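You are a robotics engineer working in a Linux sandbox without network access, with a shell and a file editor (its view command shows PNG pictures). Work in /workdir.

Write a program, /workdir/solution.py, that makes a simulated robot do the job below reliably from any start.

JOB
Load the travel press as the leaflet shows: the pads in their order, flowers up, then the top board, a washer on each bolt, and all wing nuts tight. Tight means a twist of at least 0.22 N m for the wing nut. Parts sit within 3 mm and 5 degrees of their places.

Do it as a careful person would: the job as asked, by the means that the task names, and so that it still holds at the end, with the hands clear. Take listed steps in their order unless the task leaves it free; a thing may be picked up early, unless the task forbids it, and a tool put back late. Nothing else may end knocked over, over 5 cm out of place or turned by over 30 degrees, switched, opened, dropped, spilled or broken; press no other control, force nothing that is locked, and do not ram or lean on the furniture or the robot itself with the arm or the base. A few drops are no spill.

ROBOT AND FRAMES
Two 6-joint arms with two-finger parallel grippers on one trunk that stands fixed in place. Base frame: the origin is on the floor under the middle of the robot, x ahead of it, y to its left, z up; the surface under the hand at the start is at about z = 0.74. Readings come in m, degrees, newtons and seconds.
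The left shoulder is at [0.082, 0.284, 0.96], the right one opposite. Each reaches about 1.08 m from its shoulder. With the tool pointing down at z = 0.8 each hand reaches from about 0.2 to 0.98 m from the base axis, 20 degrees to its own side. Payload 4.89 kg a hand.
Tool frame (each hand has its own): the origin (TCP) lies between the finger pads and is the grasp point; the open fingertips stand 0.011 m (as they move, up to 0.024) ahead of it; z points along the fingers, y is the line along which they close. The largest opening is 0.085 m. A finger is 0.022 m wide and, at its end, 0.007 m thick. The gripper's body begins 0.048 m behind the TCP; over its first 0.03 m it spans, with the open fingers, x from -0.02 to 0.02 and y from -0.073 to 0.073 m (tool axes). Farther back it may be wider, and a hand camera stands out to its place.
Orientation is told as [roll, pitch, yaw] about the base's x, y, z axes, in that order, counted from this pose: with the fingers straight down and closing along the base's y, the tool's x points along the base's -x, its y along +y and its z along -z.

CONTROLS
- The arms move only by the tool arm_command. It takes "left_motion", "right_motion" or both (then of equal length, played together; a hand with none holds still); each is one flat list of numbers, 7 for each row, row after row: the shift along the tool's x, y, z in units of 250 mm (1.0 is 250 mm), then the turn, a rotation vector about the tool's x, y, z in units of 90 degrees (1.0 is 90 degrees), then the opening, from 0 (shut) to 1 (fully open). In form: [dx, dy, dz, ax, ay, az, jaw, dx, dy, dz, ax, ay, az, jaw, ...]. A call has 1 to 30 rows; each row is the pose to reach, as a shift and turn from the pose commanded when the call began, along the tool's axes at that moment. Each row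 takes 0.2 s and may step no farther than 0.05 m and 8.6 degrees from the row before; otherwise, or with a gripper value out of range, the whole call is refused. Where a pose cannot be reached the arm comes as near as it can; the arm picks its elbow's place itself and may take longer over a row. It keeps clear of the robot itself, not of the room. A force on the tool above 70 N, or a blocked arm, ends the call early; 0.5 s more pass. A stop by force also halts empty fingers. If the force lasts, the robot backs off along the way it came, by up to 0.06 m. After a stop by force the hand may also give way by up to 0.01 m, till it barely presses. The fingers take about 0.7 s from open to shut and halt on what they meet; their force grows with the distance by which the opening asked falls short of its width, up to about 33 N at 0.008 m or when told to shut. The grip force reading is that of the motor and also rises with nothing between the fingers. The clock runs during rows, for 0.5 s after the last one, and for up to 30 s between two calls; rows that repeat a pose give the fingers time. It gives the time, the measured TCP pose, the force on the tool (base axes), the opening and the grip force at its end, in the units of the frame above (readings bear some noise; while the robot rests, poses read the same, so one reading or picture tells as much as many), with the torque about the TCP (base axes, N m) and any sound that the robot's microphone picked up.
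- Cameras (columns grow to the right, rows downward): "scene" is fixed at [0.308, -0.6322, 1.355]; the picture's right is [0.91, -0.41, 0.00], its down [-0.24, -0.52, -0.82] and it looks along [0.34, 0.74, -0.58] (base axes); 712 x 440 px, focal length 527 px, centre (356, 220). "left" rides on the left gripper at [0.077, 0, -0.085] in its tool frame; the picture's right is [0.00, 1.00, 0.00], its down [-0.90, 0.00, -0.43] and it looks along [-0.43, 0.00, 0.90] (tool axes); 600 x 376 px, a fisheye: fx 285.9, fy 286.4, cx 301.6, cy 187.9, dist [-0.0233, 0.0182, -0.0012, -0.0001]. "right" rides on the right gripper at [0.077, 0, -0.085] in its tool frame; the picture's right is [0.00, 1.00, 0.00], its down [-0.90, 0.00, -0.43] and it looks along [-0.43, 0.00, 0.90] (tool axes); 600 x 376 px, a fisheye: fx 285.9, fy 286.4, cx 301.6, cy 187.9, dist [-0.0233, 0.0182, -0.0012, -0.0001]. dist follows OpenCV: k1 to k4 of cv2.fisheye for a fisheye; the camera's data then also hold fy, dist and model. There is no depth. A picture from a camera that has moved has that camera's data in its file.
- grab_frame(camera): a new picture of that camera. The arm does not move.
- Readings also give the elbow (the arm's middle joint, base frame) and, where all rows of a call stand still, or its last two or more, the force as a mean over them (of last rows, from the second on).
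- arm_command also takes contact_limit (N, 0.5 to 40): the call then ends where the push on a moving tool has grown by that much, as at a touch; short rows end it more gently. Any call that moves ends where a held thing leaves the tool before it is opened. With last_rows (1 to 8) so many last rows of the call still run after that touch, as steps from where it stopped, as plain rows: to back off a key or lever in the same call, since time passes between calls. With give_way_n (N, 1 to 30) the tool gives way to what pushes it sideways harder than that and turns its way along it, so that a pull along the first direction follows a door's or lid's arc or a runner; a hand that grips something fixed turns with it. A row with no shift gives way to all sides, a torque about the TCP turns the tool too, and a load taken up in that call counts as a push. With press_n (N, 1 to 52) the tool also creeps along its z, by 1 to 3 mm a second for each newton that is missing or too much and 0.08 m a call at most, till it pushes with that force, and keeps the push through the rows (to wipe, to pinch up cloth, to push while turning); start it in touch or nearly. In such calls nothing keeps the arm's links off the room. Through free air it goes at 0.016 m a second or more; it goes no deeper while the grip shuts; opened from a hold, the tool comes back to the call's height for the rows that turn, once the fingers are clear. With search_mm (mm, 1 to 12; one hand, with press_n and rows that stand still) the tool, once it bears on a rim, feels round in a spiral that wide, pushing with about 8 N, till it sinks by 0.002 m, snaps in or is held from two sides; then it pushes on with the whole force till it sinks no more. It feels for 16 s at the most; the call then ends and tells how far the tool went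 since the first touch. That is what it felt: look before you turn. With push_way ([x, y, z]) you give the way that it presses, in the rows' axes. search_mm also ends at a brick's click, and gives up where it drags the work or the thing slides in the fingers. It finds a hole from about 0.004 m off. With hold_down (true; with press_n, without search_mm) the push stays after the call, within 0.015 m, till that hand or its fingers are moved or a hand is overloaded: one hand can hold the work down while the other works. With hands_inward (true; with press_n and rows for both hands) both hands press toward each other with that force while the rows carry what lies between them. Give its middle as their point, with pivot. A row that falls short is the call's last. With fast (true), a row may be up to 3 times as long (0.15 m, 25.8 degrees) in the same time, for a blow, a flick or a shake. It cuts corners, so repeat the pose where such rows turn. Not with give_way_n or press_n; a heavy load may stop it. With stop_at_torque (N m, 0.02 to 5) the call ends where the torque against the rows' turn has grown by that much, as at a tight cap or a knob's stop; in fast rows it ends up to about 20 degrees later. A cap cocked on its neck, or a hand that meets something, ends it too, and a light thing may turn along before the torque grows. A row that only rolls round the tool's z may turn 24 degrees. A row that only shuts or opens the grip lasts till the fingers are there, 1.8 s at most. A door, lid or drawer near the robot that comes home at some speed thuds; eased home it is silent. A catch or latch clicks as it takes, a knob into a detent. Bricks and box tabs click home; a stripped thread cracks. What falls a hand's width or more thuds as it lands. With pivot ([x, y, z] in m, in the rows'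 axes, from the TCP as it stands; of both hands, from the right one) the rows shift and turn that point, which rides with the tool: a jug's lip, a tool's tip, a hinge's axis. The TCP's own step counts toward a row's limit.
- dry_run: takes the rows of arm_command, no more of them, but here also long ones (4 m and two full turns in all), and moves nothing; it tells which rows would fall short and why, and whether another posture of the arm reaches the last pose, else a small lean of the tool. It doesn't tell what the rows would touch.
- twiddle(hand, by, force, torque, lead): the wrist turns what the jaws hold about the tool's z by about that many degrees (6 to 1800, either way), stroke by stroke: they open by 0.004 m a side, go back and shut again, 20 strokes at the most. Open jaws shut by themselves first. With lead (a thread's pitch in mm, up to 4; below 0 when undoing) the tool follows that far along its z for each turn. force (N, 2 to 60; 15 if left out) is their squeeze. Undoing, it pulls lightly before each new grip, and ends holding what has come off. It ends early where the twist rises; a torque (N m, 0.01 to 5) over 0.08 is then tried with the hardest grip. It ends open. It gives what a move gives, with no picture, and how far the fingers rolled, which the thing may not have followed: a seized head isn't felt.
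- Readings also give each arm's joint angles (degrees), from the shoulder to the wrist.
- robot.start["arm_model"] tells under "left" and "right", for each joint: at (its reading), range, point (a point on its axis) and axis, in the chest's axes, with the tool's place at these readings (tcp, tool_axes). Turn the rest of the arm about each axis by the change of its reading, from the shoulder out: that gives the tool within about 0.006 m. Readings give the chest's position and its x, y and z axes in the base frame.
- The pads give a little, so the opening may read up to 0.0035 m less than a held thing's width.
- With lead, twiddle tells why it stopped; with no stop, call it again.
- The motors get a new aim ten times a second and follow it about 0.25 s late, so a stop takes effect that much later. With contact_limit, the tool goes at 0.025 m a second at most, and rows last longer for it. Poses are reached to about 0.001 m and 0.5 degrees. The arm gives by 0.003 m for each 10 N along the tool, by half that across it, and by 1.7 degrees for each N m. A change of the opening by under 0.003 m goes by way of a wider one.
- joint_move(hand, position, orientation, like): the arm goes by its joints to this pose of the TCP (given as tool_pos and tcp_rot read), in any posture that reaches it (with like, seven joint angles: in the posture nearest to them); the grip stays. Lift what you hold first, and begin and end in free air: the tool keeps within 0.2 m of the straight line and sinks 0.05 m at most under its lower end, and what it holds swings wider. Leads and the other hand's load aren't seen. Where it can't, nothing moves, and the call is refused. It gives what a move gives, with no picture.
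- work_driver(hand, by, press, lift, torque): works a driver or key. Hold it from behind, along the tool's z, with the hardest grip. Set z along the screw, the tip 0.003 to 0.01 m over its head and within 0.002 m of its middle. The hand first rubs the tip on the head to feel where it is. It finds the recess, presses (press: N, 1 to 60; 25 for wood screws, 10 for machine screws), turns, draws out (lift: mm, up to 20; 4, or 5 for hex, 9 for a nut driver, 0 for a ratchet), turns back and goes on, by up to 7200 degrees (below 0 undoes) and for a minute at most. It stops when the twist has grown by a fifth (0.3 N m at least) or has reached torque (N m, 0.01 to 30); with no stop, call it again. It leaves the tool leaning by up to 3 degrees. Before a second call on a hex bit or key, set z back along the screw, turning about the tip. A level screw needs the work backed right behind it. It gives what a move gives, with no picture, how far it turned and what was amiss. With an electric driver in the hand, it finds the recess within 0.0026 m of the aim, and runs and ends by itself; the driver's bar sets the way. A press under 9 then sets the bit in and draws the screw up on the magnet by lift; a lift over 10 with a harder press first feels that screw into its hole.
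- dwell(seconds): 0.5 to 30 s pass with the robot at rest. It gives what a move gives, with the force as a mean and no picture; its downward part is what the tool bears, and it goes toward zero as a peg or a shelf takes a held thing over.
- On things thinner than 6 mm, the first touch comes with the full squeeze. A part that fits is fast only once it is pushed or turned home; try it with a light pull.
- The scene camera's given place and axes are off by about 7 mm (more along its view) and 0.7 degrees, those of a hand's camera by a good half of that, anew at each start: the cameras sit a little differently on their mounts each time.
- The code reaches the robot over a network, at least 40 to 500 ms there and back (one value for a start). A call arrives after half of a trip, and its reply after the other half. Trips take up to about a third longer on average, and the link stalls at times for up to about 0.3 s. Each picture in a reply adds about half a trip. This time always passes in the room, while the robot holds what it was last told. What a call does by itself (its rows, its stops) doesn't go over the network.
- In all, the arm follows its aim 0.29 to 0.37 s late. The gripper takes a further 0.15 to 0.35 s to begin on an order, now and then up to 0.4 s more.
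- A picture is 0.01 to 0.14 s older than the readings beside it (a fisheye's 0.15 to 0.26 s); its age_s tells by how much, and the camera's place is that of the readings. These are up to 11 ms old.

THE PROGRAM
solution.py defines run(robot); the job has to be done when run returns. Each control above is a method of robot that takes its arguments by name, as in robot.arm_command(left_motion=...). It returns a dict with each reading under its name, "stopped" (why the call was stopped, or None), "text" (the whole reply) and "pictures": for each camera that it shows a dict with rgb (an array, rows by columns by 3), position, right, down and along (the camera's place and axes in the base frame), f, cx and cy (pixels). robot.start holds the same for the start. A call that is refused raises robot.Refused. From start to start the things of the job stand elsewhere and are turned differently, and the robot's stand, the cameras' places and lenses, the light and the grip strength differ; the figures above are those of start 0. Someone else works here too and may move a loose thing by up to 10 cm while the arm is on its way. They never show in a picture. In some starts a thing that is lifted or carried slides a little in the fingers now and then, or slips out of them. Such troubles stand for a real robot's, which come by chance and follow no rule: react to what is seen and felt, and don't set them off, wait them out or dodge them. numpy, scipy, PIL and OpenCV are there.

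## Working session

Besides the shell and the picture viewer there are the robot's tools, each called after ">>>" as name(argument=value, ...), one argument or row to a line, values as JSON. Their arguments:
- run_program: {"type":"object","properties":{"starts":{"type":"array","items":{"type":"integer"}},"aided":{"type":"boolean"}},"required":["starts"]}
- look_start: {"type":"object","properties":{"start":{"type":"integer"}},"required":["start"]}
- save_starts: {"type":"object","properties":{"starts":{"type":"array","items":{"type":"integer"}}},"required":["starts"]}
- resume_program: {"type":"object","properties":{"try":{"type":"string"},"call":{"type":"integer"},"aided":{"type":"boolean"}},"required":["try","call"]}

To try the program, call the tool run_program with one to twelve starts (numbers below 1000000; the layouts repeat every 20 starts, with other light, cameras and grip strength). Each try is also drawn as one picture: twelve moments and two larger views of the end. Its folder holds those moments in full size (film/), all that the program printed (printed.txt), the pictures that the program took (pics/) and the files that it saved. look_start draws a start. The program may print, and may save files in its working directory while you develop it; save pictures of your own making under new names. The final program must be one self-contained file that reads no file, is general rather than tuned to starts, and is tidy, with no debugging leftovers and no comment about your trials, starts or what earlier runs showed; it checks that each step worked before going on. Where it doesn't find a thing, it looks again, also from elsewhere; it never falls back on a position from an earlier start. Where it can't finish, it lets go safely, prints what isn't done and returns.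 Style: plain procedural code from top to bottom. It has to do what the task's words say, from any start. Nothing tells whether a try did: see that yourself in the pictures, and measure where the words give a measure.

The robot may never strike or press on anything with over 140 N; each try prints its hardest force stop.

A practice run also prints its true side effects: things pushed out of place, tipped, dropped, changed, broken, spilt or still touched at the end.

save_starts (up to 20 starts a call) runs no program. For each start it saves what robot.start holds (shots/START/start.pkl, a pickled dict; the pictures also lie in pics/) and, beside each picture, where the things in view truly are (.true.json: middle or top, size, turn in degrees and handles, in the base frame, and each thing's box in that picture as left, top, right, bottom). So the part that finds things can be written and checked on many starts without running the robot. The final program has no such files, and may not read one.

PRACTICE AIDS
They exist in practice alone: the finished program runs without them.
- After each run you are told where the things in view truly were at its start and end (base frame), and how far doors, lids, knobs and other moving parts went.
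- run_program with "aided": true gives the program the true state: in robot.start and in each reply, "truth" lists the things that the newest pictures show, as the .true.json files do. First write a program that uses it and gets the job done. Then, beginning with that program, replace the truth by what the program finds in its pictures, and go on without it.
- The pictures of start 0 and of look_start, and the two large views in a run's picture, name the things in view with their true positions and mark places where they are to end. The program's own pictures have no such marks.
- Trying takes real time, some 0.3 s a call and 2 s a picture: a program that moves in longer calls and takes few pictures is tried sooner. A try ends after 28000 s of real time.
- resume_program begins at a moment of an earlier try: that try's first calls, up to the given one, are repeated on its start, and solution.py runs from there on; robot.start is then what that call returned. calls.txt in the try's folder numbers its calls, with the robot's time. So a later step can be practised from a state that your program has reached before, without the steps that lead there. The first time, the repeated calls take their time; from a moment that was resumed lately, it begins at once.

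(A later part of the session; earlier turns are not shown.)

```bash
cd /workdir && wc -l src/* solution.py && cat src/a_head* src/b_move*
```

```text
   155 src/a_head.py
   237 src/b_move.py
   138 src/c_cam.py
   199 src/d_find.py
   106 src/e_room.py
   147 src/f_survey.py
   135 src/g_pads.py
   343 src/h_parts.py
    50 src/y_run.py
    66 src/z_dev.py
  1578 solution.py
  3154 total
"""Load the travel press: five pads, the top board, four washers, four tight wing nuts.

Lengths are in metres and angles in degrees. A pose is (position, rotation matrix) in the
base frame; a place is (x, y, yaw) of a thing that lies flat.
"""
import itertools

import cv2
import numpy as np
from scipy.optimize import least_squares, linear_sum_assignment
from scipy.spatial.transform import Rotation

# The kit, and the order of the pads on its leaflet.
PAD_ORDER = ["green", "yellow", "pink", "blue", "white"]
MAT_HALF, MAT_THICK, RAIL_HALF = (0.16, 0.42), 0.009, 0.005
STAND_HALF, STAND_HEIGHT = 0.036, 0.024
PAD_HALF, PAD_SIDE, PAD_THICK = 0.062, 0.0385, 0.004
BOARD_HALF, BASE_THICK, TOP_THICK = 0.07, 0.015, 0.01
HANDLE_HALF, HANDLE_HEIGHT = (0.008, 0.031), 0.022
BOLT_SPAN, BOLT_RADIUS, BOLT_HEIGHT = 0.054, 0.004, 0.056
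WASHER_RADIUS, WASHER_HOLE, WASHER_THICK, STRIP_HEIGHT = 0.012, 0.0042, 0.002, 0.008
NUT_SPAN, NUT_HEIGHT, NUT_HOLE, PITCH = 0.039, 0.02, 0.0045, 0.00125
BOSS_RADIUS, BOSS_HEIGHT, WING_HALF = 0.0076, 0.009, 0.0019
WING = np.array([(7, 1.5), (12, 4), (19.3, 12.5), (19.3, 17.5), (15.5, 20), (11, 18.5), (6.5, 9)]) / 1000
PRESS_HEIGHT = BASE_THICK + len(PAD_ORDER) * PAD_THICK + TOP_THICK
TINTS = {"green": [1.01, 1.12, 0.87, 1.00, 1.25, 0.75, 0.22], "yellow": [1.30, 1.14, 0.56, 1.13, 0.76, 1.11, 0.22],
         "pink": [1.19, 0.89, 0.92, 1.23, 0.92, 0.85, 0.40], "blue": [0.88, 1.00, 1.12, 1.43, 0.67, 0.90, 0.30],
         "white": [1.05, 1.01, 0.94, 1.06, 1.01, 0.93, 0.43], "base": [1.18, 1.04, 0.78, 1.23, 1.04, 0.73, 0.43],
         "top": [1.18, 1.04, 0.78, 1.29, 1.07, 0.64, 0.22]}
CORNERS = [(1, 1), (-1, 1), (1, -1), (-1, -1)]

# The robot.
SIDE = {"left": 1, "right": -1}
OTHER = {"left": "right", "right": "left"}
TABLE_ABOUT = 0.74
OPEN = 0.085
LENS = np.array([0.077, 0.0, -0.085])
DOWN = np.diag([-1.0, 1.0, -1.0])
UP = np.array([0.0, 0.0, 1.0])

rig = {}   # the robot and its newest readings
arms = {}  # for each hand: the commanded pose and opening, and its camera's correction
kit = {}   # where the things were last seen


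class Mishap(Exception):
    """A step did not work."""


# ---------------------------------------------------------------- geometry

def turned(vector):
    return cv2.Rodrigues(np.radians(np.asarray(vector, float)))[0]


def rx(angle):
    return turned([angle, 0, 0])


def ry(angle):
    return turned([0, angle, 0])


def rz(angle):
    return turned([0, 0, angle])


def turn_of(rot):
    return Rotation.from_matrix(rot).as_rotvec(degrees=True)


def wrap(angle, period=360):
    return (angle + period / 2) % period - period / 2


def length(vectors):
    return np.linalg.norm(vectors, axis=-1)


def unit(vectors):
    return vectors / (length(vectors)[..., None] + 1e-12)


def bearing(vector):
    return np.degrees(np.arctan2(vector[1], vector[0]))


def flat(place, height=0.0):
    """The pose of a place, at a height over the mat."""
    return np.array([place[0], place[1], kit["level"] + height]), rz(place[2])


def outer(pose, points):
    return pose[0] + np.asarray(points, float) @ pose[1].T


def inner(pose, points):
    return (np.asarray(points, float) - pose[0]) @ pose[1]


def chain(pose, within):
    return outer(pose, within[0]), pose[1] @ within[1]


def relative(pose, other):
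    return inner(pose, other[0]), pose[1].T @ other[1]


def raised(pose, by):
    return pose[0] + UP * by, pose[1]


def tilt_of(rot):
    return np.degrees(np.arccos(np.clip(rot[2, 2], -1, 1)))


def polygon(corners, step=0.004):
    """Points along an anticlockwise outline, and its direction at each."""
    corners = np.array([[x, y, 0.0] for x, y in corners])
    points, ways = [], []
    for a, b in zip(corners, np.roll(corners, -1, axis=0)):
        count = max(2, int(length(b - a) / step))
        points += [a + (b - a) * (i + 1) / (count + 1) for i in range(count)]
        ways += [unit(b - a)] * count
    return np.array(points), np.array(ways)


def oblong(x, y, step=0.004):
    return polygon([(x, -y), (x, y), (-x, y), (-x, -y)], step)


def circle(radius, count=36):
    angles = np.arange(count) * 2 * np.pi / count
    spokes = np.stack([np.cos(angles), np.sin(angles), 0 * angles], axis=1)
    return radius * spokes, np.cross(UP, spokes)


def pad_outline():
    a, b = PAD_HALF, PAD_SIDE
    return polygon([(a, -b), (a, b), (b, a), (-b, a), (-a, b), (-a, -b), (-b, -a), (b, -a)], 0.003)


def placed(pose, outline):
    return outer(pose, outline[0]), outline[1] @ pose[1].T


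def joined(outlines):
    return tuple(np.concatenate(part) for part in zip(*outlines))


PAD_EDGE = pad_outline()
BOARD_EDGE = oblong(BOARD_HALF, BOARD_HALF, 0.0025)
WING_EDGE = polygon(WING, 0.0012)


# ---------------------------------------------------------------- the arms

def measured(hand):
    rot = Rotation.from_euler("xyz", rig[hand + "_tcp_rot"], degrees=True).as_matrix()
    return np.array(rig[hand + "_tool_pos"], float), rot @ DOWN


def opening(hand):
    return rig[hand + "_opening"]


def tip(jaw):
    """How far the fingertips stand ahead of the TCP."""
    return float(np.interp(jaw, [0, 0.024, 0.04, 0.06, OPEN], [0.024, 0.024, 0.0227, 0.019, 0.011]))


def gripper_pieces(jaw):
    """Points on the fingers, their links, the palm and the camera, in the tool frame."""
    def piece(a, b, count):
        across = np.linspace(0, 1, 5)
        rings = np.linspace(a, b, count)
        return np.array([[x * (2 * u - 1), y0 + (y1 - y0) * v, z] for x, y0, y1, z in rings
                         for u in across for v in across if u in (0, 1) or v in (0, 1)])

    y, z = jaw / 2, tip(jaw)
    finger = [piece([0.011, y, y + 0.007, z], [0.011, y, y + 0.007, z - 0.007], 2),
              piece([0.011, y, y + 0.013, z - 0.007], [0.011, y, y + 0.013, z - 0.038], 7),
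              piece([0.02, y + 0.002, y + 0.031, z - 0.04], [0.02, 0.005, 0.064 + 0.12 * jaw, z - 0.09], 9)]
    pieces = finger + [points * [1, -1, 1] for points in finger]
    pieces.append(np.concatenate([circle(0.04, 20)[0] - UP * back for back in np.linspace(0.078, 0.2, 8)]))
    pieces.append(piece([0.02, -0.018, 0.018, 0.01], [0.02, -0.018, 0.018, -0.035], 4) + LENS + [0.006, 0, 0])
    return pieces


def posture(hand, pose):
    """The arm at a tool pose: its wrist's middle, the forearm's end, its heading, and if it gets there."""
    shoulder = np.array([0.06, 0.42 * SIDE[hand], 0.0]) + rig["chest position"]
    wrist = pose[0] - 0.242 * pose[1][:, 2]
    span = wrist - shoulder
    heading = bearing(span) + SIDE[hand] * np.degrees(np.arcsin(0.134 / max(length(span[:2]), 0.14)))
    across = rz(heading)[:, 1]
    link = np.cross(pose[1][:, 2], across)
    forearm = wrist - 0.1 * unit(link) + 0.127 * SIDE[hand] * across
    possible = (0.22 < length(forearm - shoulder) < 0.811 and length(link) > 0.3
                and pose[1][:, 0] @ unit(link) < np.cos(np.radians(12)))
    return wrist, forearm, heading, possible


def arm_points(hand, pose):
    """Middles of balls of about 0.06 m radius that cover the hand, the wrist and the forearm's end."""
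    wrist, forearm, _, _ = posture(hand, pose)
    return np.concatenate([np.linspace(outer(pose, [0, 0, -0.03]), wrist, 5),
                           np.linspace(wrist, forearm, 4), [outer(pose, LENS * [0.7, 1, 1])]])


def reachable(hand, pose):
    return posture(hand, pose)[3]


def hands_apart(hand, pose, other_pose=None):
    others = arm_points(OTHER[hand], other_pose or arms[OTHER[hand]]["pose"])
    return length(arm_points(hand, pose)[:, None] - others).min()


def call(control, **arguments):
    try:
        reply = getattr(rig["robot"], control)(**arguments)
    except rig["robot"].Refused as refusal:
        raise Mishap(f"{control} was refused: {refusal}")
    rig.update({key: value for key, value in reply.items() if key.startswith(("left_", "right_"))})
    return reply


def numbers_of(start, rows):
    return [float(value) for position, rot, jaw in rows
            for value in (*inner(start, position) / 0.25, *turn_of(start[1].T @ rot) / 90, jaw / OPEN)]


def rows_along(hand, way, step=0.045, turn=8.3):
    """Rows through the (position, rotation, opening) points of a way; None keeps a value."""
    rows = [(*arms[hand]["pose"], arms[hand]["jaw"])]
    for point in way:
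        last = rows[-1]
        position, rot, jaw = (old if new is None else new for old, new in zip(last, point))
        swing = turn_of(last[1].T @ rot)
        count = int(max(1, np.ceil(length(position - last[0]) / step), np.ceil(length(swing) / turn)))
        rows += [(last[0] + (position - last[0]) * share, last[1] @ turned(swing * share), jaw)
                 for share in np.arange(1, count + 1) / count]
    return rows[1:]


def holds(hand):
    """Whether the fingers stand as far apart as their load is wide."""
    return -0.003 < opening(hand) - arms[hand]["load"] < 0.006


def track(hand, rows, reply, pressed):
    """Follow the commanded pose through a call. A stop leaves it in doubt, which later readings mend."""
    arm, start, (position, rot) = arms[hand], arms[hand]["pose"], measured(hand)
    arm["pose"], arm["jaw"] = rows[-1][:2], rows[-1][2]
    if reply["stopped"] and "row's line" in reply["text"]:
        way, axis = unit(rows[-1][0] - start[0]), unit(turn_of(start[1].T @ rows[0][1]).round(6))
        arm["pose"] = (start[0] + way * (way @ (position - start[0])),
                       start[1] @ turned(axis * (axis @ turn_of(start[1].T @ rot))))
        arm["doubt"] = arm["doubt"] + 0.3 * way ** 2
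    elif reply["stopped"] or pressed or length(position - arm["pose"][0]) > 0.008:
        arm["pose"], arm["doubt"] = (position, rot), np.ones(3)
    elif length(np.array(rig[hand + "_force"])) < 2.5 and length(rows[-1][0] - start[0]) > 0.002:
        share = arm["doubt"] / (arm["doubt"] + 2)
        arm["pose"] = arm["pose"][0] + share * (position - arm["pose"][0]), arm["pose"][1]
        arm["doubt"] = arm["doubt"] * (1 - share)


def play(hand, rows, **options):
    """Run rows, and tell whether the touch or the twist that was asked for ended them."""
    while rows:
        part, rows = rows[:30], rows[30:]
        reply = call("arm_command", **{hand + "_motion": numbers_of(arms[hand]["pose"], part)}, **options)
        track(hand, part, reply, "press_n" in options)
        stopped = reply["stopped"] or ""
        if arms[hand]["load"] and not holds(hand):
            arms[hand]["load"] = None
            raise Mishap("the part slipped out of the fingers")
        if "left the tool" in stopped:
            position, rot = arms[hand]["pose"]
            done = np.argmin([length(row[0] - position) + 0.002 * length(turn_of(rot.T @ row[1])) for row in part])
            rows = rows_along(hand, part[done:] + rows)
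        elif "asked" in stopped:
            return True
        elif stopped:
            raise Mishap(stopped)
    return False


def move(hand, position=None, rot=None, jaw=None, step=0.045, turn=8.3, **options):
    return play(hand, rows_along(hand, [(position, rot, jaw)], step, turn), **options)


def shift(hand, by, **options):
    return move(hand, arms[hand]["pose"][0] + by, **options)


def sink(hand, depth, step=0.002, limit=3):
    """Go down till something is touched, and tell whether it was."""
    return shift(hand, -UP * depth, step=step, contact_limit=limit)


def centre(hand, point):
    """Take out the sideways miss that the joints' friction leaves."""
    for _ in range(3):
        miss = (point - measured(hand)[0]) * [1, 1, 0]
        if length(miss) > 0.001:
            shift(hand, 0.7 * miss)


def grasp(hand, width):
    """Shut the fingers on a part of a given width, or with None on whatever is there."""
    move(hand, jaw=0.0)
    arms[hand]["load"] = width or max(opening(hand), 0.005)
    if not holds(hand):
        release(hand)
        raise Mishap("the fingers missed the part")


def release(hand, room=0.01):
    arms[hand]["load"] = None
    move(hand, jaw=min(OPEN, opening(hand) + room))


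def lean_and_yaw(hand, pose):
    """A tool's rotation as a lean from straight down after a yaw that the last joint can give."""
    axis = np.cross(-UP, pose[1][:, 2])
    lean = unit(axis) * np.degrees(np.arctan2(length(axis), -pose[1][2, 2]))
    heading = posture(hand, pose)[2]
    return np.array([*lean, heading + wrap(bearing(-(turned(-lean) @ pose[1])[:, 0]) - heading)])


def way_to(hand, pose, jaw=None, height=0.135):
    """A way to a pose: up to a height over the mat, across, and down with a slow end."""
    start = arms[hand]["pose"]
    ends = [np.array([*position[:2], max(position[2], kit["level"] + height)]) for position in (start[0], pose[0])]
    first, last = lean_and_yaw(hand, start), lean_and_yaw(hand, pose)
    count = int(max(length(ends[1] - ends[0]) / 0.044, length(last - first) / 8)) + 1
    way = [(ends[0], None, None)]
    for share in np.arange(1, count + 1) / count:
        angles = first + (last - first) * share
        position, rot = ends[0] + (ends[1] - ends[0]) * share, turned(angles[:3]) @ rz(angles[3]) @ DOWN
        ahead = rz(posture(hand, (position, rot))[2])[:, 0]
        tries = (position - ahead * back for back in (0, 0.015, 0.03, -0.02, 0.05, -0.04, 0.08))
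        way.append((next((spot for spot in tries if reachable(hand, (spot, rot))), position), rot, jaw))
    return way + [(pose[0] + UP * 0.004, None, None), (pose[0] + UP * 0.001, None, None), (*pose, None)]


def allowed(hand, way):
    """Whether the robot itself finds every point of a way in reach, once an idle other hand has made room."""
    rows = rows_along(hand, way, step=0.3, turn=45)
    rows = [rows[int(i)] for i in np.linspace(0, len(rows) - 1, min(len(rows), 30))]
    motion = {hand + "_motion": numbers_of(arms[hand]["pose"], rows)}
    try:
        text = call("dry_run", **motion)["text"]
    except Mishap:
        return False
    if "other arm" in text and make_room(hand, rows, 0.25):
        text = call("dry_run", **motion)["text"]
    return "short" not in text


def rest_pose(hand):
    return np.array([0.46, 0.52 * SIDE[hand], kit["level"] + 0.25]), DOWN


def busy(hand):
    return bool(arms[hand]["load"] or arms[hand]["pressing"])


def make_room(hand, poses, needed=0.17):
    """Send the other hand aside if it is idle and near any of these poses; tells whether it went."""
    def room(pose):
        return min(hands_apart(hand, each[:2], pose) for each in poses)

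    other = OTHER[hand]
    if busy(other) or room(arms[other]["pose"]) > needed:
        return False
    aside = [(rest_pose(other)[0] + [-0.6 * out, SIDE[other] * out, 0], DOWN) for out in (0, 0.1, 0.2)]
    pose = next((pose for pose in aside if room(pose) > needed), aside[-1])
    if length(pose[0] - arms[other]["pose"][0]) < 0.02:
        return False
    play(other, rows_along(other, way_to(other, pose)))
    return True


def travel(hand, pose, jaw=None, height=0.135):
    rows = rows_along(hand, way_to(hand, pose, jaw, height), 0.03 if arms[hand]["load"] else 0.045)
    make_room(hand, rows)
    play(hand, rows)
```

```bash
cd /workdir && cat src/h_parts* src/y_run* src/z_dev*; cat mk.py
```

```text
# ---------------------------------------------------------------- the top board and the washers

def upright(point, yaw):
    return np.array(point, float), rz(yaw) @ DOWN


def strain(hand, pose):
    """How far a pose turns the last joint from its middle."""
    return abs(lean_and_yaw(hand, pose)[3] - posture(hand, pose)[2])


def first_allowed(choices):
    """The first (hand, pose, later pose) that the robot itself finds in reach."""
    for hand, pose, later in itertools.islice(choices, 25):
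        if allowed(hand, way_to(hand, pose)) and allowed(hand, way_to(hand, later)):
            return hand, pose, later
    raise Mishap("no hand finds room to take it")


def come_down(hand, pose, jaw):
    """Bring the open fingers down round a part."""
    travel(hand, raised(pose, 0.022), jaw, 0.12)
    centre(hand, pose[0])
    if sink(hand, 0.022, 0.004, 4):
        if measured(hand)[0][2] > pose[0][2] + 0.003:
            raise Mishap("the fingers met something on the way down")
        shift(hand, UP * 0.0005)


def pick_up(hand, pose, jaw, width):
    """Take a part at a tool pose and lift it clear. Gives the pose at which the fingers shut."""
    come_down(hand, pose, jaw)
    centre(hand, pose[0])
    grasp(hand, width)
    shut = measured(hand)
    shift(hand, UP * 0.03, step=0.01)
    return shut


def seat(hand, aim, depth, enough):
    """Lower the held part over a bolt, feeling round for it; at the aim the part would just touch the bolt."""
    centre(hand, aim)
    trim = (arms[hand]["pose"][0] - aim) * [1, 1, 0]
    for number in range(24):
        goal = aim + rz(137.5 * number)[:, 0] * 0.00045 * np.sqrt(max(0, number - 1))
        if number:
            above = [0, 0, max(aim[2], measured(hand)[0][2]) + 0.002]
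            play(hand, rows_along(hand, [(spot * [1, 1, 0] + above, None, None) for spot in (arms[hand]["pose"][0], goal + trim)]))
        sink(hand, arms[hand]["pose"][0][2] - aim[2] + depth, 0.0012)
        if measured(hand)[0][2] < aim[2] - enough:
            return
        trim += 0.4 * (goal - measured(hand)[0]) * [1, 1, 0]
    raise Mishap("it does not go over the bolt")


def lay_top():
    place, height = locate_sheet("top")
    reach = 0.003 + tip(0)

    def choices():
        for turn, hand, side in itertools.product((0, 180), hands_for(place), (90, -90)):
            pose = upright(flat(place, height + reach)[0], place[2] - SIDE[hand] * side)
            later = upright(flat(kit["press"], PRESS_HEIGHT + reach)[0], kit["press"][2] + turn - SIDE[hand] * side)
            if clearance(hand, pose, 0.04, ("top", "handle")) > 0 and reachable(hand, later):
                yield hand, pose, later

    hand, pose, later = first_allowed(choices())
    within = relative(pick_up(hand, pose, 0.04, 2 * HANDLE_HALF[0]), flat(place, height))
    turn = round(wrap(bearing(chain(later, within)[1][:, 0]) - kit["press"][2]) / 180) * 180
    shift(hand, UP * 0.05, step=0.02)
    locate_press([OTHER[hand]])

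    def aim():
        board = flat(kit["press"] + [0, 0, turn], BOLT_HEIGHT + TOP_THICK)
        return chain(board, relative(within, (np.zeros(3), np.eye(3))))

    travel(hand, raised(aim(), 0.015), height=0.1)
    view = picture(hand)
    board = chain(measured(hand), within)
    holes = [placed((np.array([*corner, 0]) * BOLT_SPAN, np.eye(3)), circle(0.005, 24)) for corner in CORNERS]
    board, share = fit_shape([view], lambda toward: joined(holes), board, [0.003, 0.003, 0.001, 1, 0.3, 0.5], (10, 5, 3, 2))
    log("top in hand", brief(relative(chain(measured(hand), within), board)), share)
    within = relative(measured(hand), board)
    move(hand, *raised(aim(), 0.005), step=0.004)
    seat(hand, aim()[0], 0.007, 0.004)
    sink(hand, 0.022, 0.003, 6)
    if measured(hand)[0][2] > aim()[0][2] - (BOLT_HEIGHT - kit["stack"]) + 0.004:
        play(hand, [(*arms[hand]["pose"], 0.0)] * 10, press_n=8)
    release(hand, 0.02)
    shift(hand, UP * 0.04)
    confirm_layer("top", TOP_THICK, hand)


def locate_bolt(hand, corner):
    """The top of a bolt, and the picture in which it was found."""
    view = locate_press([hand], height=0.22, facing=kit["press"][2])
    return bolt_top(corner), view


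def check_hold(view, shape, within):
    """The pose of a small part in the fingers, as its own hand's camera sees it now."""
    tool = measured(view["hand"])
    expected = chain(tool, within)
    score, pose = match_shape([view], shape, [expected[1]], expected[0], 0.008, 0.0004)[0]
    pose, share = fit_shape([view], shape, pose, [0.002, 0.002, 1e-6, 3, 8, 2])
    log("in hand", round(score, 2), round(share, 2), brief(relative(expected, pose)), within[0])
    return within


def search_metal():
    """Look over the mat and round it for washers and nuts."""
    note_metal([overview(x, y, 0.31) for x, y in ((-0.1, 0.3), (-0.1, 0.05), (0.06, 0.05), (0.06, -0.2),
                                                   (-0.12, -0.2), (-0.1, -0.42), (0.06, -0.42))])


def nearest(kind, point):
    """Strike the washer or nut nearest to a point from the list, and give its spot."""
    if not kit[kind]:
        search_metal()
    if not kit[kind]:
        raise Mishap(f"no more {kind} are in sight")
    return kit[kind].pop(int(np.argmin([length(spot[:2] - point[:2]) for spot in kit[kind]])))


def locate_washer():
    for _ in range(6):
        about = nearest("washers", kit["press"])
        view = look_near(hands_for(about), about, 0.17, facing=kit["mat"][2])
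        score, middle = see_washer([view], about)
        log("washer", score, middle)
        if score > 0.7:
            return middle
    raise Mishap("no washer is in sight")


def lay_washer(corner):
    middle = locate_washer()
    reach = tip(0) - 0.0035
    jaw = 2 * WASHER_RADIUS + 0.012

    def choices():
        for room, hand, turn in itertools.product((0.002, -0.004), hands_for(middle), (0, 180, 15, -15, 30, -30)):
            pose = upright(middle + UP * reach, kit["mat"][2] + turn)
            if clearance(hand, pose, jaw, ("strip",)) > room:
                yield hand, pose, upright(bolt_top(corner) + UP * reach, kit["press"][2])

    hand, pose, later = first_allowed(choices())
    shut = pick_up(hand, pose, jaw, 2 * WASHER_RADIUS)
    bolt, view = locate_bolt(hand, corner)
    within = check_hold(view, washer_edges, (inner(shut, middle) * [1, 0, 1], DOWN))
    aim = bolt + UP * WASHER_THICK / 2 - later[1] @ within[0]
    log("aim", aim)
    travel(hand, (aim + UP * 0.004, later[1]), height=0.1)
    seat(hand, aim, 0.009, 0.004)
    release(hand)
    kit["washered"].append(corner)
    view = locate_bolt(hand, corner)[1]
    score, pose = match_shape([view], washer_edges, [np.eye(3)], bolt_top(corner) - UP * 0.0105, 0.006, 0.0005)[0]
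    log("washer on", score, pose[0] - bolt_top(corner))


# ---------------------------------------------------------------- the wing nuts

def locate_nut():
    for _ in range(8):
        about = nearest("nuts", kit["press"])
        views = [look_near(hands_for(about), about, 0.17, facing=kit["mat"][2], lean=10)]
        hand, facing = views[0]["hand"], bearing(-arms[views[0]["hand"]]["pose"][1][:, 0])
        for side in (1, -1):
            spot = views[0]["pose"][0] + rz(facing) @ [-0.06, side * 0.06, 0]
            views.append(look_near([hand], spot, 0.16, facing=facing, lean=10))
        score, pose = see_nut(views, about)
        if score > 0.36:
            if tilt_of(pose[1]) < 8:
                pose[0][2] = min((kit["level"] + NUT_HEIGHT / 2 - drop for drop in (0, MAT_THICK)), key=lambda z: abs(z - pose[0][2]))
            return pose
    raise Mishap("no nut is in sight")


def wing_grip(nut, flip, lean, low):
    """The tool pose that takes a nut by its wing tips, leaning about them, with the fingers' lowest corner at a height."""
    tips = outer(nut, [0, 0, 0.005])
    rot = rz(bearing(nut[1][:, 1]) - 90 + flip) @ ry(lean) @ DOWN
    sine, cosine = np.sin(np.radians(lean)), np.cos(np.radians(lean))
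    return tips - rot[:, 2] * (tip(NUT_SPAN) - (tips[2] - low - 0.011 * abs(sine)) / cosine), rot


def free_spots(hand):
    """Points on the mat with much room round them."""
    spots = [outer(flat(kit["mat"]), [x, SIDE[hand] * y, 0]) for y in np.arange(0.12, 0.38, 0.02)
             for x in np.arange(-0.12, 0.1, 0.02)]
    return sorted(spots, key=lambda spot: 0.05 * length(spot[:2]) - min(0.06, gaps_to_things(spot + UP * 0.004)))


def stand_nut(nut):
    """Move a nut that lies, leans or is hard to get at to a free spot, and set it upright if there is room to."""
    lying = tilt_of(nut[1]) > 50
    low = kit["level"] + ground(nut[0]) + (0.0005 if lying else 0.004)

    def righting():
        for hand, lean, flip in itertools.product(hands_for(nut[0]), (15, -15, 25, -25) if lying else (0, 15, -15, 30, -30), (0, 180)):
            pose = wing_grip(nut, flip, lean, low)
            within = relative(pose, nut)
            needed = np.degrees(np.arctan2(within[1][0, 2], -within[1][2, 2]))
            if abs(needed) > 85 or clearance(hand, pose, NUT_SPAN + 0.01) < 0.001:
                continue
            rots = [rz(yaw) @ ry(np.clip(needed, -62, 62)) @ DOWN for yaw in (0, 45, -45, 90, -90, 135, -135)]
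            laters = ((spot + UP * NUT_HEIGHT / 2 - rot @ within[0], rot) for spot in free_spots(hand)[:4] for rot in rots)
            laters = (later for later in laters if clearance(hand, raised(later, 0.007), NUT_SPAN + 0.016) > 0.005)
            yield from ((hand, pose, later) for later in itertools.islice(laters, 2))

    def shifting():
        for room, hand, lean, lowest, turn, aside in itertools.product(
                (0.001, -0.005), hands_for(nut[0]), (0, -25, 25), (low, kit["level"] + 0.001), (90, -90, 0, 180), (0, 0.005, -0.005)):
            position, rot = wing_grip((nut[0], rz(bearing(nut[1][:, 1]) - 90)), turn, lean, lowest)
            pose = position + rot[:, 0] * aside * (not lean), rot
            if clearance(hand, pose, span(pose) + 0.01) > room:
                yield hand, pose, (pose[0] + free_spots(hand)[0] - flat([*nut[0][:2], 0], ground(nut[0]))[0], rot)

    def span(pose):
        return NUT_SPAN if abs(pose[1][:, 1] @ nut[1][:, 1]) > 0.7 else NUT_HEIGHT

    hand, pose, later = first_allowed(itertools.chain(itertools.islice(righting(), 10), shifting()))
    log("stand", hand, brief(pose), brief(later))
    within = relative(pick_up(hand, pose, span(pose) + 0.01, None), nut)
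    travel(hand, raised(later, 0.015))
    sink(hand, 0.016, 0.002)
    kit["nuts"].append(outer(measured(hand), within[0]))
    release(hand, NUT_SPAN + 0.016 - opening(hand))
    shift(hand, UP * 0.04, step=0.01)


def rolling(row, angle, pace=23):
    """Rows that roll the tool about its own axis, clockwise from above."""
    count = int(np.ceil(abs(angle) / pace))
    return [(row[0], row[1] @ rz(angle * (step + 1) / count), row[2]) for step in range(count)]


def turn_nut(hand, angle, pace, **options):
    return play(hand, rolling((*arms[hand]["pose"], 0.0), angle, pace), **options)


def take_anew(hand, width):
    """Let a nut go, roll back by half a turn and shut the fingers on it again."""
    arms[hand]["load"] = None
    rows = [(*arms[hand]["pose"], NUT_SPAN + 0.011)]
    rows += rolling(rows[0], -179.9)
    play(hand, rows + [rows[-1], (*rows[-1][:2], 0.0)])
    arms[hand]["load"] = width
    if not holds(hand):
        release(hand)
        raise Mishap("the fingers lost the nut's wings")


def start_nut(corner):
    for _ in range(5):
        nut = locate_nut()
        grips = [wing_grip(nut, flip, 0, nut[0][2] + low) for low in (-0.004, 0.0015) for flip in (0, 180)]
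        choices = ((hand, pose) for hand in hands_for(nut[0])
                   for pose in sorted(grips, key=lambda pose: pose[0][2] + 1e-5 * strain(hand, pose))
                   if tilt_of(nut[1]) < 8 and clearance(hand, pose, NUT_SPAN + 0.01) > 0 and allowed(hand, way_to(hand, pose)))
        hand, pose = next(choices, (None, None))
        if hand:
            break
        stand_nut(nut)
    else:
        raise Mishap("the nut does not stand up")
    shut = pick_up(hand, pose, NUT_SPAN + 0.01, NUT_SPAN)
    bolt, view = locate_bolt(hand, corner)
    within = check_hold(view, nut_edges, (inner(shut, nut[0]) * [1, 0, 1], DOWN))
    yaw = posture(hand, upright(bolt, 0))[2] + 140
    aim = upright(bolt + UP * NUT_HEIGHT / 2 - rz(yaw) @ DOWN @ within[0], yaw)
    log("aim", aim[0])
    travel(hand, raised(aim, 0.004), height=0.115)
    seat(hand, aim[0], 0.003, 0.0011)
    for _ in range(2):
        lower = (*raised(arms[hand]["pose"], -PITCH / 2), 0.0)
        play(hand, [lower] + rolling(lower, 130, 15))
    for _ in range(8):
        take_anew(hand, NUT_SPAN)
        lower = (*raised(arms[hand]["pose"], -PITCH / 2), 0.0)
        play(hand, [lower] + rolling(lower, 179.9))
    release(hand)
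    shift(hand, UP * 0.025, step=0.012)


def see_nut_on_bolt(hand, corner):
    about = bolt_top(corner) + UP * 0.002
    view = look_near([hand], about, BOLT_HEIGHT + 0.16, facing=-SIDE[hand] * 40)
    score, pose = match_shape([view], nut_edges, [rz(yaw) for yaw in range(0, 180, 3)], about, 0.01, 0.0005)[0]
    pose, share = fit_shape([view], nut_edges, pose, [0.002, 0.002, 1e-6, 1, 1, 4])
    log("nut on", score, share, pose[0] - about)
    if score < 0.45:
        raise Mishap("the nut is not on its bolt")
    return pose


def hold_press(hand):
    """Press on the top board's edge on a hand's own side, so that the press cannot turn with the far nuts."""
    side = SIDE[hand]
    working = [upright(bolt_top((x, -side)) + UP * 0.02, yaw) for x in (1, -1) for yaw in (-90, 0, 90)]

    def choices():
        spot = outer(flat(kit["press"], kit["stack"]), [0, 0.055 * side, 0])
        for lean, swing, roll in itertools.product((40, 28), (0, 30, -30, 55, -55), (90, -90)):
            rot = rz(kit["press"][2] - 90 * side + swing) @ ry(-lean) @ rz(roll * side) @ DOWN
            pose = spot + UP * 0.005 - rot[:, 2] * tip(0), rot
            if clearance(hand, pose, 0, ("press",)) > 0.004 and all(hands_apart(hand, pose, other) > 0.125 for other in working):
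                yield hand, pose, pose

    _, pose, _ = first_allowed(choices())
    travel(hand, raised(pose, 0.008), 0.0)
    if not sink(hand, 0.018, 0.003, 4):
        raise Mishap("the press is not where it was seen")
    arms[hand]["pressing"] = True
    play(hand, [(*arms[hand]["pose"], 0.0)] * 5, press_n=14, hold_down=True, push_way=(-arms[hand]["pose"][1][2]).tolist())


def tighten_nut(corner):
    hand = "left" if corner[1] > 0 else "right"
    if not busy(OTHER[hand]):
        let_go(hand)
        locate_press([hand])
        hold_press(OTHER[hand])
    nut = see_nut_on_bolt(hand, corner)
    spot = flat([*nut[0][:2], 0], PRESS_HEIGHT + 0.004 + tip(0))[0]
    heading = posture(hand, upright(spot, 0))[2]
    yaw = heading + 60 + wrap(bearing(nut[1][:, 1]) - heading - 60, 180)
    come_down(hand, upright(spot, yaw), 0.032)
    grasp(hand, 2 * BOSS_RADIUS)
    for stroke in range(20):
        if turn_nut(hand, 179.9 if stroke else yaw - heading + 50, 14, stop_at_torque=0.25):
            break
        take_anew(hand, 2 * BOSS_RADIUS)
    arms[hand]["load"] = None
    for _ in range(14):
        turn_nut(hand, 4, 4)
        if rig[hand + "_ft_torque"][2] > (0.42 if corner != CORNERS[-1] else 0.9):
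            break
    release(hand, 0.02)
    shift(hand, UP * 0.03, step=0.015)


# ---------------------------------------------------------------- the job

def let_go(hand):
    """Set down what a hand holds, and draw the hand up."""
    if arms[hand]["load"]:
        arms[hand]["load"] = None
        sink(hand, arms[hand]["pose"][0][2] - kit["level"], 0.005)
        release(hand)
    arms[hand]["pressing"] = False
    shift(hand, UP * max(0.0, kit["level"] + 0.135 - arms[hand]["pose"][0][2]), step=0.02)


def withdraw(hand):
    let_go(hand)
    travel(hand, rest_pose(hand), OPEN)


def attempt(step, *arguments, tries=3):
    """Do a step, and after a mishap do it anew. Gives the last mishap if it never worked."""
    for _ in range(tries):
        try:
            step(*arguments)
            return None
        except Mishap as mishap:
            reason = str(mishap)
            print(step.__name__, *arguments, "-", reason)
        for hand in SIDE:
            try:
                let_go(hand)
            except Mishap as mishap:
                print("letting go -", mishap)
    return reason


def run(robot):
    rig.update(robot.start, robot=robot)
    kit["level"] = TABLE_ABOUT + MAT_THICK
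    for hand in SIDE:
        arms[hand] = dict(pose=measured(hand), jaw=OPEN, doubt=np.zeros(3), lens=np.zeros(6), load=None, pressing=False)
    steps = [("the survey", survey)] + [(f"the {name} pad", lay_pad, name) for name in PAD_ORDER]
    steps += [("the top board", lay_top)]
    for part, step in (("washer", lay_washer), ("nut", start_nut), ("tightening nut", tighten_nut)):
        steps += [(f"{part} {number + 1}", step, corner) for number, corner in enumerate(CORNERS)]
    for number, (_, *step) in enumerate(steps):
        reason = attempt(*step)
        if reason:
            print(f"Not done ({reason}):", ", ".join(each[0] for each in steps[number:]))
            break
    for hand in SIDE:
        attempt(withdraw, hand)


# ---- dev
import pickle, sys, time, traceback, copy
np.set_printoptions(precision=4, suppress=True, linewidth=220)
LOG = open('log.txt', 'w'); DEV = dict(n=0, calls=0, seen=set())
def log(*a):
    LOG.write(' '.join(str(x) for x in a) + '\n'); LOG.flush()
def where():
    f = sys._getframe(2); out = []
    while f and f.f_code.co_name not in ('run', 'attempt'):
        if f.f_code.co_name not in ('play', 'move', 'shift', 'w', 'call'): out.append(f.f_code.co_name)
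        f = f.f_back
    return '/'.join(out[::-1])
_call = call
def call(control, **a):
    r = _call(control, **a); DEV['calls'] += 1
    ch = []
    for t in r.get('truth') or []:
        if 'yaw' not in t: continue
        key = (t['name'], tuple(t['centre']), t['yaw'], t['tilt'])
        if key not in DEV['seen']:
            DEV['seen'].add(key); ch.append(f"{t['name'][:5] if 'press' not in t['name'] else t['name'][13:17]}{[round(x*1000) for x in t['centre']]}{t['yaw']:.0f},{t['tilt']}".replace(' ', ''))
    w = where(); ch = '| ' + ' '.join(ch) if ch else ''
    if control == 'grab_frame':
        DEV['n'] += 1; c = a['camera']
        name = f"s{DEV['n']:03d}_{c}_{[x for x in w.split('/') if x not in ('picture','look','look_near','overview','<listcomp>','<genexpr>')][-1]}.pkl"
        pickle.dump(dict(pic=r['pictures'][c], cam=c, r={k: v for k, v in rig.items() if k not in ('pictures', 'robot', 'truth')}, truth=r.get('truth'), kit=kit, arms=arms), open(name, 'wb'))
        log(DEV['calls'], 'PIC', name, ch)
    elif control == 'dry_run':
        if 'short' in r['text']: log(DEV['calls'], 'DRY', w, r['text'][:230].replace('\n', ' '))
    elif control != 'dwell' or ch or 'picture' not in w:
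        h = DEV['h'] = 'left' if 'left_motion' in a else 'right' if 'right_motion' in a else DEV.get('h', 'right')
        ex = [l[:110] for l in r['text'].split('\n') if not l.startswith(('time_s', 'left_', 'right_', 'chest', 'left joints allow', 'right joints allow'))]
        ex = ['TOUCH' if 'force on the tool changed by as much' in l else l for l in ex]
        log(DEV['calls'], r['time_s'], w, h[0], *[str(x).replace(' ', '') for x in ([round(x * 1000, 1) for x in r[h + '_tool_pos']], r[h + '_tcp_rot'], r[h + '_force'])], 'T', r[h + '_ft_torque'][2], 'o', round(r[h + '_opening'] * 1000, 1), r[h + '_gripper_force'], ('>> ' + ' ; '.join(ex)) if ex else '', ch)
    return r
def brief(x):
    if isinstance(x, dict): return 'view' if 'rgb' in x else {k: brief(v) for k, v in x.items()}
    if isinstance(x, (list, tuple)): return [brief(v) for v in x]
    if isinstance(x, np.ndarray): return Rotation.from_matrix(x).as_euler('xyz', degrees=True).round(1).tolist() if x.shape == (3, 3) else x.round(4).tolist()
    return round(float(x), 4) if isinstance(x, (float, np.floating)) else x
def spy(name, after=None):
    if name not in globals(): return
    f = globals()[name]
    def w(*a, **k):
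        t = time.process_time(); r = f(*a, **k)
        log('   =', name, brief(r), brief(after(*a)) if after else '', f'{time.process_time()-t:.1f}s'); return r
    w.__name__ = name; globals()[name] = w
for _n in 'choose_hold see_nut locate_sheet locate_bolt seat_of locate_washer locate_nut see_nut_on_bolt see_washer_on_bolt'.split(): spy(_n)
spy('calibrate', lambda h, v, s: arms[h]['lens']); spy('measure_hold', lambda v, h: [h['offset'], h['depth'], h['swing']])
spy('see_press', lambda v: kit['press']); spy('survey', lambda: kit)
_attempt = attempt
def attempt(step, *a, **k):
    DEV['step'] = DEV.get('step', 0) + 1
    if RESUME:
        st = pickle.loads(RESUME)
        if DEV['step'] < st['step']: return None
        if DEV['step'] == st['step']: kit.update(st['kit']); arms.update(st['arms'])
    if DEV['step'] > LAST: return None
    call('dwell', seconds=0.5)
    log('STEP', DEV['step'], step.__name__, a[:1], 'call', DEV['calls'])
    pickle.dump(dict(step=DEV['step'], kit=kit, arms=arms), open(f"step{DEV['step']:02d}.st", 'wb'))
    return _attempt(step, *a, **k)
_print = print
def print(*a): _print(*a); log('PRINT', *a)
import sys,glob
# mk.py [final] | [last=N] [resume=path.st]
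o=dict(a.split('=') if '=' in a else (a,1) for a in sys.argv[1:])
s=''.join(open(f).read() for f in sorted(glob.glob('/workdir/src/[a-y]_*.py')))
if 'final' not in o:
    s+=open('/workdir/src/z_dev.py').read()+f"LAST={o.get('last',99)}\nRESUME={open(o['resume'],'rb').read() if 'resume' in o else None!r}\n"
    if 'extra' in o: s+=open(o['extra']).read()
open('/workdir/solution.py','w').write(s); compile(s,'s','exec'); print(len(s.split('\n')),'lines')
```

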